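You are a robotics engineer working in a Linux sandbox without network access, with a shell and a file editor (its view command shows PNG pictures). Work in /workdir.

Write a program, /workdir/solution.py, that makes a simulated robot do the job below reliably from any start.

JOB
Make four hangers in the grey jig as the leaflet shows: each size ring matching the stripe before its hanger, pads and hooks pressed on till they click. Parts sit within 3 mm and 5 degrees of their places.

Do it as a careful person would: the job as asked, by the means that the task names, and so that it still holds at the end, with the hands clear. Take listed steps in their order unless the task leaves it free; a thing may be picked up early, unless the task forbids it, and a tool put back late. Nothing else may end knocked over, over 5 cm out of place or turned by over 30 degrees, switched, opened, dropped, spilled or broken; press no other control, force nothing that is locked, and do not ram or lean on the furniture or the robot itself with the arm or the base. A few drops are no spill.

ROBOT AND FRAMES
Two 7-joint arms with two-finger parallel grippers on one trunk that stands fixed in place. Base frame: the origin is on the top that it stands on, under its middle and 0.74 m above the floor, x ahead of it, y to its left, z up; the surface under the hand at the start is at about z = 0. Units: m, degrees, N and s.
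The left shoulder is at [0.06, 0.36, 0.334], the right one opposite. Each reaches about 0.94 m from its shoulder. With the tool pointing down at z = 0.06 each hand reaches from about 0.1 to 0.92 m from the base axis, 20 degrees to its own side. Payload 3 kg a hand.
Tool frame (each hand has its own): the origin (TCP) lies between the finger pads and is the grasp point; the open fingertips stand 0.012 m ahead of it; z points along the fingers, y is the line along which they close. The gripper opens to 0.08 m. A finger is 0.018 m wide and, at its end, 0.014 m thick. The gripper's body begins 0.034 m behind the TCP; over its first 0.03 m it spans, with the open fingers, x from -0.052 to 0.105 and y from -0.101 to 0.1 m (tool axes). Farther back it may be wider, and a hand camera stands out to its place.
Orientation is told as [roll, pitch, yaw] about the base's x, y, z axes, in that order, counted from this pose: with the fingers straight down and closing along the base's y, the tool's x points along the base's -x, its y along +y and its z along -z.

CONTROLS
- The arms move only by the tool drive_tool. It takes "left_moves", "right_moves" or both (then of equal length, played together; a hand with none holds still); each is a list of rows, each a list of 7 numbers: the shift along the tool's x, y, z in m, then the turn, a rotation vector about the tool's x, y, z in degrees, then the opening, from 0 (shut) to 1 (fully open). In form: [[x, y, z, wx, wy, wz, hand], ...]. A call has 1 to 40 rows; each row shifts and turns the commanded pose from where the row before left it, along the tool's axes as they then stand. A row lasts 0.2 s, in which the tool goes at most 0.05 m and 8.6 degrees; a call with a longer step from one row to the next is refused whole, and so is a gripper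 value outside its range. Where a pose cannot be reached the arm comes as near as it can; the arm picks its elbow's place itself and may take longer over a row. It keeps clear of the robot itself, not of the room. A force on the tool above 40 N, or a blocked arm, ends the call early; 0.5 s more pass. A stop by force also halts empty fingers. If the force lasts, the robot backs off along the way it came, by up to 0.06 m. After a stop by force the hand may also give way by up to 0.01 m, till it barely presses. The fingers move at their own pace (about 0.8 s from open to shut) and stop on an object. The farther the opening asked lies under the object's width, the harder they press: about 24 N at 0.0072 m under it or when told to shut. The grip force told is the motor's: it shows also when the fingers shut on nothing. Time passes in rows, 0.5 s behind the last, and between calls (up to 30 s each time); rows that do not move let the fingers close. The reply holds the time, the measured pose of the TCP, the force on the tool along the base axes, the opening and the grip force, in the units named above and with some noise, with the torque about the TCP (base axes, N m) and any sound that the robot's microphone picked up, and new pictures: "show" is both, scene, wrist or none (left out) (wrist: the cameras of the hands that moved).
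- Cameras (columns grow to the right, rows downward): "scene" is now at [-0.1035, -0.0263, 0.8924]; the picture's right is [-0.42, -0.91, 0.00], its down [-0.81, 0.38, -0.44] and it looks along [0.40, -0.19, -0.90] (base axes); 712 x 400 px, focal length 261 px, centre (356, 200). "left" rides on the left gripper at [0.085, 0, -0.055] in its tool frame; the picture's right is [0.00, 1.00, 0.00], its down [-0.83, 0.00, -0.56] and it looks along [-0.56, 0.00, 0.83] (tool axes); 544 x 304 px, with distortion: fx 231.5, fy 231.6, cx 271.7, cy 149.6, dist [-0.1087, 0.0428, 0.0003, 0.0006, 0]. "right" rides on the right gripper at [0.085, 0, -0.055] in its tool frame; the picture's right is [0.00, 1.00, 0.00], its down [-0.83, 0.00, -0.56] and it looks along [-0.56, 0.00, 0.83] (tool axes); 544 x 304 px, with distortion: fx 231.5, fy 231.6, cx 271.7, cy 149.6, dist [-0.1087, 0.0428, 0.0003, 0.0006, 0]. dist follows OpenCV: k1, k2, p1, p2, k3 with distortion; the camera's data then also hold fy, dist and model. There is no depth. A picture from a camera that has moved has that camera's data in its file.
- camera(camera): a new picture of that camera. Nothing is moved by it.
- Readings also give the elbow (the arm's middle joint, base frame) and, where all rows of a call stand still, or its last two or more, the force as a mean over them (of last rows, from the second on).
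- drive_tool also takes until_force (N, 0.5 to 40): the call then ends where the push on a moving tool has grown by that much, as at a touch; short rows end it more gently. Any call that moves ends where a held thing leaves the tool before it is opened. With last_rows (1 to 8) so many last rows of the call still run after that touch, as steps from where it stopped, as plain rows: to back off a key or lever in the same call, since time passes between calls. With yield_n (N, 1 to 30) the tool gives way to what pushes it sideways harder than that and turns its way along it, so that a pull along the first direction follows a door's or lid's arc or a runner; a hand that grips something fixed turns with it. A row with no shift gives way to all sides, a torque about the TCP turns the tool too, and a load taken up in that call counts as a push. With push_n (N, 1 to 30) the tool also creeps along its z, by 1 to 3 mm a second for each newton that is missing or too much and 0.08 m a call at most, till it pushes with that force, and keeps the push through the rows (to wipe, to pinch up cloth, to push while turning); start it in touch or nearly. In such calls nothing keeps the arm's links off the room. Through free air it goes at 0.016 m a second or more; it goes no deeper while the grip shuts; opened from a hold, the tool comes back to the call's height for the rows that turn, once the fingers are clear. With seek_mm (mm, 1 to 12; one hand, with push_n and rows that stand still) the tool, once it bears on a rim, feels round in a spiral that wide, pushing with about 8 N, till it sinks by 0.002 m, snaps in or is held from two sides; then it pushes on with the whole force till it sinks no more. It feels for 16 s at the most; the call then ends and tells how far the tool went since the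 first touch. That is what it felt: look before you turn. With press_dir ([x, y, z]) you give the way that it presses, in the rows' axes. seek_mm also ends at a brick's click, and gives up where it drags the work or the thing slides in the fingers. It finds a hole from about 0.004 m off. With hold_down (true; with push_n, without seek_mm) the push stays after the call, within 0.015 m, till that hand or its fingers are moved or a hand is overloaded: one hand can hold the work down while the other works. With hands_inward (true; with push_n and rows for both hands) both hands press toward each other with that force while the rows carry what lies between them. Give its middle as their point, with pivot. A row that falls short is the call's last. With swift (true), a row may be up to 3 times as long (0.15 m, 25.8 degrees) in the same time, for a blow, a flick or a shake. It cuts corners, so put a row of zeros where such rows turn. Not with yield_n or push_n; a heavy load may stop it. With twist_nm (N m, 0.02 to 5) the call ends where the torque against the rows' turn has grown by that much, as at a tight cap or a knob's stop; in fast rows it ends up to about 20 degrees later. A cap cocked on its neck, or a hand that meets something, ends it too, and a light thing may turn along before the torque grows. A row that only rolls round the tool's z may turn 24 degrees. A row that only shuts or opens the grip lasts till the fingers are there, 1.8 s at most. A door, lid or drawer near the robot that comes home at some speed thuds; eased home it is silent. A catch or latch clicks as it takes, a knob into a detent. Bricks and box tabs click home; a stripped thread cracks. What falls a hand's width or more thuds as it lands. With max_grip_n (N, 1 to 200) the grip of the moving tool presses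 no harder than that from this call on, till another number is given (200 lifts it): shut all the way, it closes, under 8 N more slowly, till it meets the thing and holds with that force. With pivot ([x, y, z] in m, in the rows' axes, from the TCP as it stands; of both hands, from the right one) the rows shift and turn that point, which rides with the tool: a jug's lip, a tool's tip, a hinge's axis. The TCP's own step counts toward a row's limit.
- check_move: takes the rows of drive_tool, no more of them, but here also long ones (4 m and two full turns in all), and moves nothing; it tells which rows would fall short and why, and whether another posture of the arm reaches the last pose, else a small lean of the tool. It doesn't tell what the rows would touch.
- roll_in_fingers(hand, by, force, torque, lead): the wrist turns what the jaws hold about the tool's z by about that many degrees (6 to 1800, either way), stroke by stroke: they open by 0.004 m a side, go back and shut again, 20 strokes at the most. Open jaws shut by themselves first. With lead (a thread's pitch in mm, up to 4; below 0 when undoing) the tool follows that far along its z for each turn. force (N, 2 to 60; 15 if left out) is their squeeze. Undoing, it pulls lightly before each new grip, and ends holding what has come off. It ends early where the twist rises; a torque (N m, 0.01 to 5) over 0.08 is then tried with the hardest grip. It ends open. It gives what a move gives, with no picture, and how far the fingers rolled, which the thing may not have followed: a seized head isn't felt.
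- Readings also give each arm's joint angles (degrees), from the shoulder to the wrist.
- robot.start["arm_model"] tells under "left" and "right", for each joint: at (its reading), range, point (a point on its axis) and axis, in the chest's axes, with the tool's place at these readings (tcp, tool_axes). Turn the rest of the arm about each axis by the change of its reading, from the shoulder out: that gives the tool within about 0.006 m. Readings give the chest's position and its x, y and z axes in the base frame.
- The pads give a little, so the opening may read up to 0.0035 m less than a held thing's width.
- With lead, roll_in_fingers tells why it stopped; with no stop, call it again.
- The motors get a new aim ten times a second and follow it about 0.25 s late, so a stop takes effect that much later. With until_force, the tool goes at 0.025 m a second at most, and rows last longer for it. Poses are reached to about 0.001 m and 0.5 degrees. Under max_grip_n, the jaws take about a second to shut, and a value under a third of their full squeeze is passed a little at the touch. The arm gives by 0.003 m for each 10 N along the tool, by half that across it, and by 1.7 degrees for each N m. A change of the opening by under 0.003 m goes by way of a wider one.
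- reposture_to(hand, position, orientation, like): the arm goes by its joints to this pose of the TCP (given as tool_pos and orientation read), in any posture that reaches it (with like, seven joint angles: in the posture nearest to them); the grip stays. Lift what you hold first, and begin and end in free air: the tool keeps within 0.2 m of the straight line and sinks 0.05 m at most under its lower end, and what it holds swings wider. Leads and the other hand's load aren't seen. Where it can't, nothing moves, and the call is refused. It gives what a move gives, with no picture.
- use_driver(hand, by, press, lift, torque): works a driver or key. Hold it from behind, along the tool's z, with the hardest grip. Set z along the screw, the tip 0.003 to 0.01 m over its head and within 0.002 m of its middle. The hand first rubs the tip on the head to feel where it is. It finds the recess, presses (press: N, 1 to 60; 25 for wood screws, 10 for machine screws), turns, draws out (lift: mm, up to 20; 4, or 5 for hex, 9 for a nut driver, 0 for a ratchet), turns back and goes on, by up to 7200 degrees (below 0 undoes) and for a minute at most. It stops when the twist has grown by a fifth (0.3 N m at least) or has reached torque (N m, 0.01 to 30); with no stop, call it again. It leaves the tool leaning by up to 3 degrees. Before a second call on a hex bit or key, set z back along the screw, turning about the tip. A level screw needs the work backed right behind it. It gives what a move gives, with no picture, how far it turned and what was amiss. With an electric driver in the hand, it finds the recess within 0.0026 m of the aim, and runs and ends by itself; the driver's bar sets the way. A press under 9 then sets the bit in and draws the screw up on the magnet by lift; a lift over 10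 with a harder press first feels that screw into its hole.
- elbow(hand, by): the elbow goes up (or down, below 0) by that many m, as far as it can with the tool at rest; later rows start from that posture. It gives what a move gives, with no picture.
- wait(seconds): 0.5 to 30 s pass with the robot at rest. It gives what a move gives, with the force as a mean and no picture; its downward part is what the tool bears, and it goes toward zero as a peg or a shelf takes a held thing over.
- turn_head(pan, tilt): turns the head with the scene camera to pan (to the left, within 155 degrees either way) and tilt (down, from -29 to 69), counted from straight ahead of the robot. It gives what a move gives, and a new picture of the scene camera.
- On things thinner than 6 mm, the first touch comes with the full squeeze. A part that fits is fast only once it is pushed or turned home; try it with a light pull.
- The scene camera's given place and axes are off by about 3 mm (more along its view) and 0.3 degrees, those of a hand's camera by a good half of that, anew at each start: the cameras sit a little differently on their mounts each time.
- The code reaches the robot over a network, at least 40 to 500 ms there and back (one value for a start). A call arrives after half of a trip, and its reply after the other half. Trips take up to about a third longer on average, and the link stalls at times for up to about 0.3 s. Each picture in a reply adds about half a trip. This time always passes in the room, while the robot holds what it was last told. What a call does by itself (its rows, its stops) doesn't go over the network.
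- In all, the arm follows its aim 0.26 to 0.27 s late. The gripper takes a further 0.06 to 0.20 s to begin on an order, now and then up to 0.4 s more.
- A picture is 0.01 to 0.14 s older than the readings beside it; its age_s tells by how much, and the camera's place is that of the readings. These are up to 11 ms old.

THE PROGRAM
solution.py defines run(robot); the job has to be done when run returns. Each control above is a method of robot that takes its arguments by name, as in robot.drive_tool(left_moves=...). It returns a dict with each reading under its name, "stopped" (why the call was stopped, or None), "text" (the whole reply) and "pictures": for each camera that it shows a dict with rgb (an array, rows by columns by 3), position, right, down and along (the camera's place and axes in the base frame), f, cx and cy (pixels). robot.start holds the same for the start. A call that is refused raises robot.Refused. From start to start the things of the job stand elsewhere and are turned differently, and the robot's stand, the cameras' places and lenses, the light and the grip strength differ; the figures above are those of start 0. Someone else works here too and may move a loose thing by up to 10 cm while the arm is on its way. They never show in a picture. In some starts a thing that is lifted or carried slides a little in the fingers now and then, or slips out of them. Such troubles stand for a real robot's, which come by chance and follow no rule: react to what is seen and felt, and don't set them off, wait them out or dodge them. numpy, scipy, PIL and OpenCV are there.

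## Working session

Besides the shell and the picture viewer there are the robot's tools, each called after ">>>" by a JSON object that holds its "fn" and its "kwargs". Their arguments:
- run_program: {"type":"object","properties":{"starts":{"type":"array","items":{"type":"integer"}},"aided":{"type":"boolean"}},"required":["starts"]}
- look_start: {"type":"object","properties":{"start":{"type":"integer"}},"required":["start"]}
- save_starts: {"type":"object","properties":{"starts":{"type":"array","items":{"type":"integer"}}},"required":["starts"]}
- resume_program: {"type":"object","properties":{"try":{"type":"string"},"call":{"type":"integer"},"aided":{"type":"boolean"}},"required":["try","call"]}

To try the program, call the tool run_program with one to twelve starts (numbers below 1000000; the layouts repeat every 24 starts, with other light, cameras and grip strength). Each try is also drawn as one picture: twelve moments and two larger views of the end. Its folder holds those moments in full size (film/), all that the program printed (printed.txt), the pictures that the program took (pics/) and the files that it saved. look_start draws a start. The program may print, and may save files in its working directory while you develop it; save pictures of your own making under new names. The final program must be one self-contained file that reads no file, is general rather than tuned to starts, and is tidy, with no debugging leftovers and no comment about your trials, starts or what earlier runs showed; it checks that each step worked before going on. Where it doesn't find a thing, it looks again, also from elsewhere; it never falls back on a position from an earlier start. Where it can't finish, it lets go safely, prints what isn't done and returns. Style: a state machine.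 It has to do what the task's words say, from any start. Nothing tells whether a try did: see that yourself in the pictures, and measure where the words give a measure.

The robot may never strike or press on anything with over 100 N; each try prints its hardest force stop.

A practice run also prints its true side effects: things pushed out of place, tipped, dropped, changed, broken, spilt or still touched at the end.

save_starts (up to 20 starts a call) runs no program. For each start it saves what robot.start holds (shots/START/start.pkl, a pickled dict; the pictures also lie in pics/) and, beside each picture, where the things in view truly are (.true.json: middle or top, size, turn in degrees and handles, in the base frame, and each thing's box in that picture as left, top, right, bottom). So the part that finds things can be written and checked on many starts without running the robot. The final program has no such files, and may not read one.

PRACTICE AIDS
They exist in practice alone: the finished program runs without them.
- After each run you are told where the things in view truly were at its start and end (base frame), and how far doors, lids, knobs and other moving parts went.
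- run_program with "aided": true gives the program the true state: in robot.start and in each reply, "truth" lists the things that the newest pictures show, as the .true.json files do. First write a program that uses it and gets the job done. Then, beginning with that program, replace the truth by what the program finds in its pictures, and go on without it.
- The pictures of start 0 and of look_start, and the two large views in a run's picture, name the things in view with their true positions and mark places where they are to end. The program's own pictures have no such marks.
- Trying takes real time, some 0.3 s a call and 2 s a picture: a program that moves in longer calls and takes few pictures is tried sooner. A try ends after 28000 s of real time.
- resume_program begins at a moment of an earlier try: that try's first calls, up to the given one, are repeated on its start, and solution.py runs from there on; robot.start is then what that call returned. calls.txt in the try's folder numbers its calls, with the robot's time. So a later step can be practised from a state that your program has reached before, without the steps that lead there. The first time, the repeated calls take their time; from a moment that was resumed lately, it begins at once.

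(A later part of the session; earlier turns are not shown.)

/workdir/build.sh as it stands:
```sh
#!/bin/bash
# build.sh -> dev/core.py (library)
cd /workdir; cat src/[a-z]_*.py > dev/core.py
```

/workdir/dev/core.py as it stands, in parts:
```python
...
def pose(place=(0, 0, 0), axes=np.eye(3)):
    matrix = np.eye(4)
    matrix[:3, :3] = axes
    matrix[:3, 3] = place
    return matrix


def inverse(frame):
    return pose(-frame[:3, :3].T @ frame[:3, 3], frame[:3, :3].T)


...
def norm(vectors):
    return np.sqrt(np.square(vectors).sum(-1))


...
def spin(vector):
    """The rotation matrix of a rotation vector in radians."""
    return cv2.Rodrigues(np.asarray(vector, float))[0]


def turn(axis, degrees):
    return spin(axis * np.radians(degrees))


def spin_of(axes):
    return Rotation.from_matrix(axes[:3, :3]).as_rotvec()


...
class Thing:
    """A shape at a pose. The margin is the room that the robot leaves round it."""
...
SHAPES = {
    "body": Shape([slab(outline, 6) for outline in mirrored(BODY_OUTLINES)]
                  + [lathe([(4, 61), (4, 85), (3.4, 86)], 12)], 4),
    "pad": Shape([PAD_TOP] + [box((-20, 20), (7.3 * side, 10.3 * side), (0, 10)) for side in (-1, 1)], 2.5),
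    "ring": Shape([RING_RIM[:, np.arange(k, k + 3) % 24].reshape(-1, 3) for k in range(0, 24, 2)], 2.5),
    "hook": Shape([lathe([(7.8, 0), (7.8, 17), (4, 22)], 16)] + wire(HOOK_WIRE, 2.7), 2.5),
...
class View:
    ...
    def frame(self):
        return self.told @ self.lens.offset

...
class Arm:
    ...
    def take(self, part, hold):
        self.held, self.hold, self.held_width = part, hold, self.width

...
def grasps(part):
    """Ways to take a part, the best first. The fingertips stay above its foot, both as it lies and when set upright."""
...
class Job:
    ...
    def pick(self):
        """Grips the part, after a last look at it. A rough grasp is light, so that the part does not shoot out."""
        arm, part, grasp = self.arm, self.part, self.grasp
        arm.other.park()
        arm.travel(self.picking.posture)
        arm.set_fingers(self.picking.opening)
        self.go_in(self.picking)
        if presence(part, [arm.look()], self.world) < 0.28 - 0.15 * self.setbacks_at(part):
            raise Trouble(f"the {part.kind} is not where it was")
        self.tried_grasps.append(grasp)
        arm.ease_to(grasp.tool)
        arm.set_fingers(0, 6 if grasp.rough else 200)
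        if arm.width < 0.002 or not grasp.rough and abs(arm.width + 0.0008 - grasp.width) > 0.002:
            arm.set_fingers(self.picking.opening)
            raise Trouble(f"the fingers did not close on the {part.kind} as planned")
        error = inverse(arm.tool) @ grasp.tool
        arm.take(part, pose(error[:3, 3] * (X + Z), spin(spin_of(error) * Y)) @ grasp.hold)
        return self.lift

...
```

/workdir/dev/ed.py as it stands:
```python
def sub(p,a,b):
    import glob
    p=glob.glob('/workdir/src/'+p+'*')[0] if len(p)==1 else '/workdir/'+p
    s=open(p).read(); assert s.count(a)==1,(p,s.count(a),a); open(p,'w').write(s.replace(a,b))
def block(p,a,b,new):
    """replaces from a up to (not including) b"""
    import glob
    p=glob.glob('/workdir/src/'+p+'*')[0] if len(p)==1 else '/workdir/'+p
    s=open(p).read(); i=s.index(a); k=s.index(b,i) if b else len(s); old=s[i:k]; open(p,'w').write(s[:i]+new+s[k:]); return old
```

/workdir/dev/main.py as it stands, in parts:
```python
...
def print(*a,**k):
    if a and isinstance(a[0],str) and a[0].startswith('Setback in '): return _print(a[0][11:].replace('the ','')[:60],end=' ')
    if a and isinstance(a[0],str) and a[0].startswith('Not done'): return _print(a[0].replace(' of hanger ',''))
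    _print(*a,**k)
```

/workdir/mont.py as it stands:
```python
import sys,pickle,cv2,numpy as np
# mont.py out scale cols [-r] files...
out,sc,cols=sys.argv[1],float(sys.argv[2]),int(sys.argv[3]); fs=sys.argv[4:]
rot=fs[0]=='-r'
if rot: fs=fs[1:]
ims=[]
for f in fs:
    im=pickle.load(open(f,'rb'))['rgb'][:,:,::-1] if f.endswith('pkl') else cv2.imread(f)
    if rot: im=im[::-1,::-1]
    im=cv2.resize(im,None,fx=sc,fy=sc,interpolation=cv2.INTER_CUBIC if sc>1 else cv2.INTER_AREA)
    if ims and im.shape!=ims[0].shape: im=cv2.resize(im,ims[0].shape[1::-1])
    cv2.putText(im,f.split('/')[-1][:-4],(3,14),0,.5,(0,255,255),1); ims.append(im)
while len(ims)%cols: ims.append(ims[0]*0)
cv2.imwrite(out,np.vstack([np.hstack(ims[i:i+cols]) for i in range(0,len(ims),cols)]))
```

View /workdir/v/a.png

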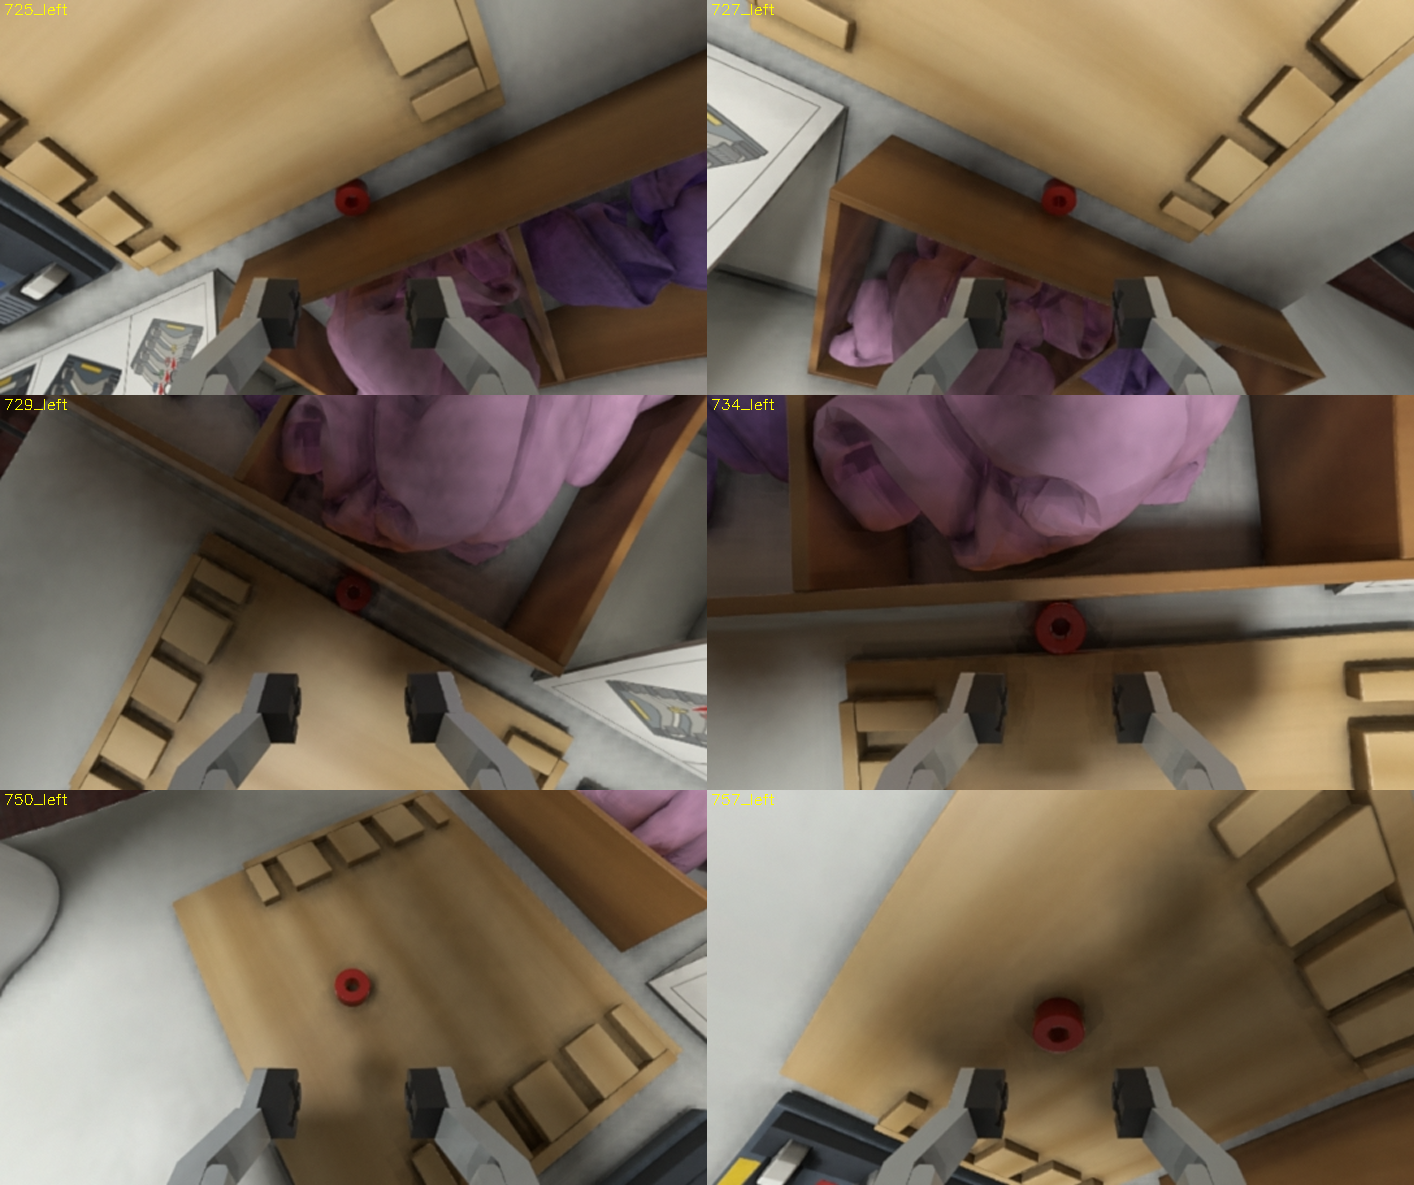

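```bash
cd /workdir/dev && export OMP_NUM_THREADS=1 OPENBLAS_NUM_THREADS=1 && python - <<'E'
from core import *
for flip in (0,180):
    ring=Thing("ring",SHAPES["ring"],pose((0.4,0.3,0.012*(flip>0)),turn(X,flip)),colour="red")
    g=grasps(ring)[0]
    low=ring.frame@inverse(g.hold)
    print(flip,'turn asked',np.degrees(norm(spin_of(inverse(g.tool)@low))).round(1))
E
cd /workdir; grep -n "wait" runs/039_start243/calls.txt | tr '\n' ';'; echo
cat > dev/cp.py <<'E'
import glob,sys
d=glob.glob('/workdir/runs/'+sys.argv[1]+'*')[0]; a,b=int(sys.argv[2]),int(sys.argv[3])
calls=[l.split() for l in open(d+'/calls.txt')]
cams=[int(c[0]) for c in calls if c[-1]=='camera']
pics=sorted(glob.glob(d+'/pics/*.png'),key=lambda p:int(p.split('/')[-1].split('_')[0]))
off=len(pics)-len(cams)
print(' '.join(p for c,p in zip(cams,pics[off:]) if a<=c<=b))
E
cat dev/off.py | head -60; cat dev/main.py | head -80
```

```text
0 turn asked 0.0
180 turn asked 180.0
225:225 410.8 s wait;226:226 416.6 s wait;227:227 421.2 s wait;228:228 430.6 s wait;229:229 440.2 s wait;230:230 449.4 s wait;231:231 459.0 s wait;327:327 646.8 s wait;361:361 722.7 s wait;480:480 954.1 s wait;
from full import *
import glob,os,sys,time,re
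np.set_printoptions(precision=3,suppress=True,linewidth=190)
cv2.setNumThreads(1)
class Fake:
    class Refused(Exception): pass
    def __init__(s): s.swings=[]
    def reposture_to(s,hand,position,orientation,like):
        a=s.arms[hand]; s.swings.append((a,a.joints.copy(),np.array(like),a.other.joints.copy()))
        return {'stopped':None,hand+'_tool_pos':position,hand+'_orientation':orientation,hand+'_joint angles':like,hand+'_width':a.width,hand+'_wrist_force':[0,0,0]}
def states(run): return pickle.load(open(f'/workdir/runs/{run}/states.pkl','rb'))
def job_of(data):
    r=Fake(); j=thaw(data,r); r.arms={a.side:a for a in j.arms}; j.__dict__.setdefault('swept',[]); j.world.__dict__.setdefault('reserved',[]); return j
def job_at(run,n,name=None):
    k,nm,d=[s for s in states(run) if s[0]<=n and (name is None or s[1]==name)][-1]; j=job_of(d); j.n=k; return j
def log(run): return open(f'/workdir/runs/{run}/log.txt').read().split('\n')
def view_at(run,n,job):
    d=pickle.load(open(f'/workdir/runs/{run}/p{n:04d}.pkl','rb')); d['rgb']=cv2.imdecode(d['png'],1); c=d['cam']
    v=View(d,job.robot.arms[c].lens if c!='scene' else Lens()); v.d=d; v.side=c; v.n=n
    if c!='scene': v.tool=v.told@inverse(CAMERA_MOUNT); v.blockers.append(hand_at(v.tool,d['read'][c+'_width'],False))
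    return v
def pics(run): return [int(f[-8:-4]) for f in sorted(glob.glob(f'/workdir/runs/{run}/p[0-9]*.pkl'))]
def true_of(v,kind,p,within=.03):
    T=[t for t in v.d['truth'] or [] if t['name'].endswith(kind) and norm(p-t['centre'])<within]
    return min(T,key=lambda t:norm(p-t['centre'])) if T else None
def crop(v,p,things=(),size=.11,px=240,text='',screens=()):
    c=v.project(np.array(p,float)); r=size/2*v.focus[0]/max(to_local(v.frame,p)[2],.03); s=px/(2*r)
    im=cv2.warpAffine(v.rgb[:,:,::-1],np.array([[s,0,px/2-s*c[0]],[0,s,px/2-s*c[1]]]),(px,px),flags=cv2.INTER_CUBIC)
    im=(255*(np.clip(im,0,255)/max(np.percentile(im,99),1)).clip(0,1)**.7).astype(np.uint8).copy()
    for t in things:
        e=visible_edges(v,t,[k for k in screens if k is not t])
        for q,o in zip((e.pixels-c)*s+px/2,e.outer):
            if 0<=q[0]<px-1 and 0<=q[1]<px-1: im[int(q[1]+.5),int(q[0]+.5)]=(0,255,0) if o else (255,0,255)
    cv2.putText(im,text,(2,11),0,.38,(0,255,255)); return im
def sheet(ims,cols,out='/workdir/v/a.png'):
    ims=list(ims)
    while len(ims)%cols: ims.append(ims[0]*0)
    cv2.imwrite(out,np.vstack([np.hstack(ims[i:i+cols]) for i in range(0,len(ims),cols)]))
def runs(prefix): return sorted((os.path.basename(r) for r in glob.glob(f'/workdir/runs/{prefix}_*')),key=lambda r:int(r.split('start')[1]))


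# ---- dev only
import io, traceback, base64, zlib
np.set_printoptions(precision=4,suppress=True,linewidth=200)
def _named(): 
    G=globals(); d={k:v for k,v in G.items() if isinstance(v,Shape)}; d.update(SHAPES); d.update({k:v for k,v in G.items() if isinstance(v,type) and k in('Thing','Seat','Grasp','Approach','World','Arm','Kinematics','Lens','Job','Shape','Stroke')}); return d
def freeze(job):
    ids={id(v):k for k,v in _named().items()}; ids[id(job.robot)]='robot'
    class P(pickle.Pickler):
        def persistent_id(s,o): return 'view' if isinstance(o,View) else ids.get(id(o))
    b=io.BytesIO(); P(b).dump(job); return zlib.compress(b.getvalue())
def thaw(data,robot):
    N=_named(); N['robot']=robot; N['view']=None
    class U(pickle.Unpickler):
        def persistent_load(s,k): return N[k]
    return U(io.BytesIO(zlib.decompress(data))).load()
def _truth(robot,part):
    T=[t for t in getattr(robot,'truth',None) or [] if t['name'].endswith(part.kind)]
    if not T: return ''
    t=min(T,key=lambda t:norm(part.middle-t['centre'])); return f"TRUE d{((t['centre']-part.middle)*1000).round(1)} yaw{t['yaw']:.0f} tilt{t['tilt']}"
def _desc(p): return f"{p.colour}{p.kind}{p.middle.round(3)} yaw{heading(p.frame[:,0]):.0f} tilt{p.tilt:.0f} c{p.certainty:.2f}" if p else ''
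STATES='find_station survey search choose inspect plan_sweep plan pick lift sweep check_jig carry insert set_down release check_sweeps replan recover final_check finish check_hold'.split()
def _wrap(name):
    f=getattr(Job,name)
    def g(self,*a,**k):
        r=self.robot
        if not hasattr(r,'note'): return f(self,*a,**k)
        if name in('insert','sweep'): r.camera(camera=self.arm.side)
        if name=='choose' and STOP_AT and self.due_seats and self.due_seats[0].name[0]==STOP_AT:
            for p in self.world.parts:
                if norm(self.world.off_columns(p.middle))<.2: self.close_view(p,[]); print(_desc(p),_truth(r,p))
            return self.finish
        r.states.append((r.n,name,freeze(self))); c=_time.process_time()
        try: out=f(self,*a,**k)
        except Trouble as e:
            r.note('TROUBLE',name,e,_desc(self.part),self.part and _truth(r,self.part)); print(f'[{r.n}]',end=' '); raise
        ex=''
        if name in('plan','plan_sweep','replan') and out.__name__ in('pick','carry'):
            ex=f"{self.arm.side} w{self.grasp.width*1000:.0f} open{self.picking.opening*1000:.0f} rough{self.grasp.rough} lean{[round(angle_between(x.frames[0][:3,2],-Z)) for x in(self.picking,self.placing)]} -> {self.placing.seat.label if self.placing.seat else 'STAGE'} {self.goal[:3,3].round(3)}"
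            if not self.placing.seat: print(f'[{r.n}] sweep {self.placing.stroke.part.kind}' if self.placing.stroke else f'[{r.n}] stage {self.part.kind} t{self.part.tilt:.0f}',end=' ')
        if name in('survey','search'): ex=f"missing {[k for k in KIT if self.world.missing(k)]}"
        r.note(name,'>',getattr(out,'__name__',out),f'cpu{_time.process_time()-c:.1f}',_desc(self.part),_truth(r,self.part) if self.part and name in('inspect','check_hold','release','verify') else '',ex)
        if name=='choose': pickle.dump(r.states,open('states.pkl','wb'))
        return out
    g.__name__=name; setattr(Job,name,g)
for _n in STATES:
    if hasattr(Job,_n): _wrap(_n)
RESUME=None
STOP_AT=None
def run(robot):
    cv2.setNumThreads(1)
    robot=Rec(robot); robot.states=[]
    try:
        if RESUME:
            job=thaw(base64.b64decode(RESUME[1]),robot); robot.n=RESUME[2]+1
            for a in job.arms: a.read(robot.start)
            job.run(getattr(job,RESUME[0]))
        else:
            job=Job(robot); job.run(job.find_station)
    except Exception: print(traceback.format_exc()[-900:])
    pickle.dump(robot.states,open('states.pkl','wb'))
    print('calls',robot.n,'real',round(_time.time()-robot.t0),'cpu',round(_time.process_time()-robot.c0))
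MOST_SETBACKS=25
_print=print
def print(*a,**k):
    if a and isinstance(a[0],str) and a[0].startswith('Setback in '): return _print(a[0][11:].replace('the ','')[:60],end=' ')
    if a and isinstance(a[0],str) and a[0].startswith('Not done'): return _print(a[0].replace(' of hanger ',''))
    _print(*a,**k)
```

```bash
cd /workdir; sed -n 205,262p runs/039_start243/calls.txt | tr '\n' ';'; echo; python dev/cp.py 039_start243 205 262; python mont.py v/a.png 0.9 3 $(python dev/cp.py 039_start243 205 262)
```

```text
205 368.7 s drive_tool;206 372.4 s drive_tool;207 373.4 s drive_tool;208 374.7 s drive_tool;209 378.2 s reposture_to;210 380.3 s reposture_to;211 382.8 s reposture_to;212 383.0 s camera;213 384.8 s reposture_to;214 385.0 s camera;215 390.6 s reposture_to;216 393.1 s reposture_to;217 393.9 s drive_tool;218 394.3 s check_move;219 397.4 s drive_tool;220 397.6 s camera;221 400.4 s drive_tool;222 401.6 s drive_tool;223 403.9 s drive_tool;224 405.2 s drive_tool;225 410.8 s wait;226 416.6 s wait;227 421.2 s wait;228 430.6 s wait;229 440.2 s wait;230 449.4 s wait;231 459.0 s wait;232 465.2 s reposture_to;233 465.4 s check_move;234 468.8 s drive_tool;235 470.7 s drive_tool;236 473.9 s drive_tool;237 474.9 s drive_tool;238 476.6 s drive_tool;239 481.1 s reposture_to;240 481.3 s camera;241 484.1 s reposture_to;242 484.3 s camera;243 489.5 s reposture_to;244 490.4 s drive_tool;245 490.5 s check_move;246 493.8 s drive_tool;247 494.0 s camera;248 496.7 s drive_tool;249 497.8 s drive_tool;250 500.1 s drive_tool;251 502.2 s drive_tool;252 504.6 s reposture_to;253 506.7 s reposture_to;254 506.9 s check_move;255 508.9 s drive_tool;256 510.2 s drive_tool;257 514.1 s drive_tool;258 515.1 s drive_tool;259 516.4 s drive_tool;260 517.8 s reposture_to;261 520.2 s reposture_to;262 522.5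 s reposture_to;
/workdir/runs/039_start243/pics/246_right.png /workdir/runs/039_start243/pics/248_right.png /workdir/runs/039_start243/pics/254_right.png /workdir/runs/039_start243/pics/277_right.png /workdir/runs/039_start243/pics/280_right.png /workdir/runs/039_start243/pics/285_right.png
```

View /workdir/v/a.png

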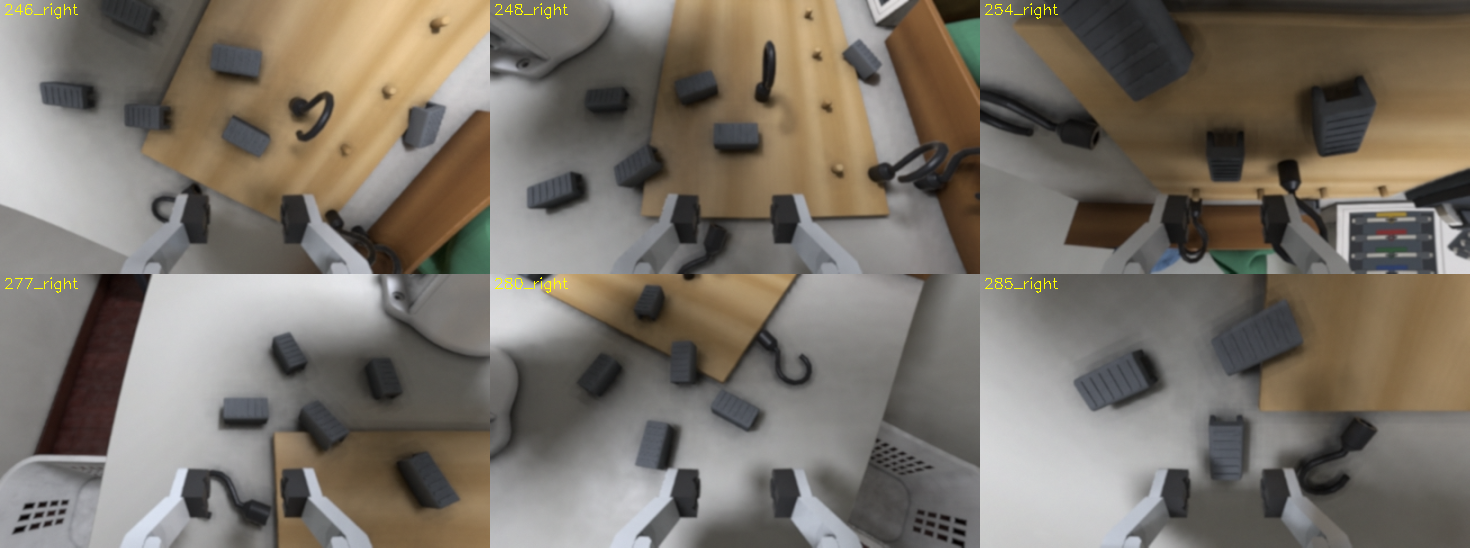

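```bash
cd /workdir; cat > solution.py <<'E'
import numpy as np
from scipy.spatial.transform import Rotation
def run(robot):
    def show(t,r): print(t,r['left_tool_pos'],r['left_orientation'],r['left_wrist_force'],r['left_width'],r.get('stopped')); return r
    r=show('start',robot.start)
    R=Rotation.from_euler('xyz',r['left_orientation'],degrees=True).as_matrix()@np.diag([-1.,1,-1])
    up=np.array([0,0,1.])@R
    show('wait',robot.wait(seconds=1))
    show('down',robot.drive_tool(left_moves=[[*(-0.003*up),0,0,0,0]],until_force=12))
    show('wait',robot.wait(seconds=1))
    show('up8',robot.drive_tool(left_moves=[[*(0.0042*up),0,0,0,0]]*6,until_force=8))
    show('wait',robot.wait(seconds=1))
    robot.camera(camera='left')
E
```

```text
(no output)
```

>>> {"fn": "resume_program", "kwargs": {"try": "039_start242", "call": 648}}

```text
start 242: the program ran to its end; ended at 1243 s after 6 calls; force stops 0; side effects: coat red is still touched; picture: runs/040_start242/film.png
truly, at the start (base frame, m): white hanger body middle [0.302, 0.145, 0.051], turned -90.0 degrees; yellow size ring middle [0.292, 0.305, 0.006], turned 55.0 degrees; white hanger body middle [0.346, 0.145, 0.051], turned -90.0 degrees; red size ring middle [0.481, 0.183, 0.006], turned -140.0 degrees; white hanger body middle [0.39, 0.145, 0.051], turned -90.0 degrees; green size ring middle [0.163, 0.054, 0.006], turned 26.0 degrees; white hanger body middle [0.434, 0.145, 0.051], turned -90.0 degrees; blue size ring middle [0.241, 0.227, 0.014], turned -81.0 degrees; black swivel hook middle [0.381, -0.331, 0.043], turned -147.0 degrees; grey shoulder pad middle [0.137, -0.198, 0.009], turned -41.0 degrees; grey shoulder pad middle [0.37, -0.43, 0.017], turned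 130.0 degrees; grey shoulder pad middle [0.47, -0.568, 0.009], turned 94.0 degrees; grey shoulder pad middle [0.444, -0.416, 0.016], turned 50.0 degrees; black swivel hook middle [0.274, -0.672, 0.035], turned 31.0 degrees; grey shoulder pad middle [0.382, -0.66, 0.009], turned -169.0 degrees; grey shoulder pad middle [0.282, -0.489, 0.017], turned -118.0 degrees
truly, at the end (base frame, m): white hanger body middle [0.251, -0.16, 0.055], turned -90.0 degrees; yellow size ring middle [0.292, 0.305, 0.006], turned 55.0 degrees; white hanger body middle [0.307, -0.16, 0.055], turned -90.0 degrees; red size ring middle [0.46, 0.185, 0.058], turned -140.0 degrees; white hanger body middle [0.363, -0.16, 0.055], turned -90.0 degrees; white hanger body middle [0.419, -0.16, 0.055], turned -90.0 degrees; blue size ring middle [0.419, -0.16, 0.08], turned -81.0 degrees; grey shoulder pad middle [0.363, -0.26, 0.039], turned -90.0 degrees; grey shoulder pad middle [0.251, -0.26, 0.039], turned -90.0 degrees; black swivel hook middle [0.381, -0.331, 0.043], turned -147.0 degrees; grey shoulder pad middle [0.419, -0.26, 0.039], turned -89.0 degrees; grey shoulder pad middle [0.419, -0.06, 0.039], turned 90.0 degrees; black swivel hook middle [0.342, -0.532, 0.014], turned 48.0 degrees; grey shoulder pad middle [0.471, -0.569, 0.009], turned 94.0 degrees; grey shoulder pad middle [0.45, -0.322, 0.011], turned -61.0 degrees; black swivel hook middle [0.274, -0.672, 0.035], turned 31.0 degrees
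start [0.4561, 0.1845, 0.047] [0.0, 35.0, 177.3] [0.6, -0.6, 0.1] 0.0206 None
wait [0.4561, 0.1844, 0.0471] [0.0, 35.0, 177.3] [0.2, 0.0, -0.1] 0.0206 None
down [0.4561, 0.1844, 0.0446] [0.0, 35.0, 177.3] [-0.2, 1.4, -0.5] 0.0206 None
wait [0.4561, 0.1844, 0.0447] [0.0, 35.0, 177.3] [0.1, 0.0, -0.1] 0.0206 None
up8 [0.4554, 0.1848, 0.0685] [0.0, 35.0, 177.3] [-0.1, 0.2, 0.1] 0.0206 None
wait [0.4555, 0.1847, 0.0684] [0.0, 35.0, 177.3] [-0.2, -0.8, 0.2] 0.0206 None
```

```bash
cd /workdir; cp dev/core.py solution.py
```

```text
(no output)
```

```bash
cd /workdir/dev && python - <<'E'
from ed import *
sub('z','''        arm.take(part, pose(error[:3, 3] * (X + Z), spin(spin_of(error) * Y)) @ grasp.hold)
''','''        part.frame = grasp.frame
        arm.take(part, pose(error[:3, 3] * (X + Z), spin(spin_of(error) * Y)) @ grasp.hold)
''')
E
cd /workdir && ./build.sh && cp dev/core.py solution.py && cp -r src src_041 && python -c "import solution" && (cd dev; python lint.py) ; diff -r src src_039; wc -l solution.py
```

```text
unused []
lines 2420 >120: 0 >128: [] 120
['                print(f"Setback in {state.__name__}: {trouble}")', '        print("Not done: " + ", ".join(undone) if undone else "All four hangers are made.")']
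diff -r src/z_job.py src_039/z_job.py
302d301
<         part.frame = grasp.frame
2419 solution.py
```

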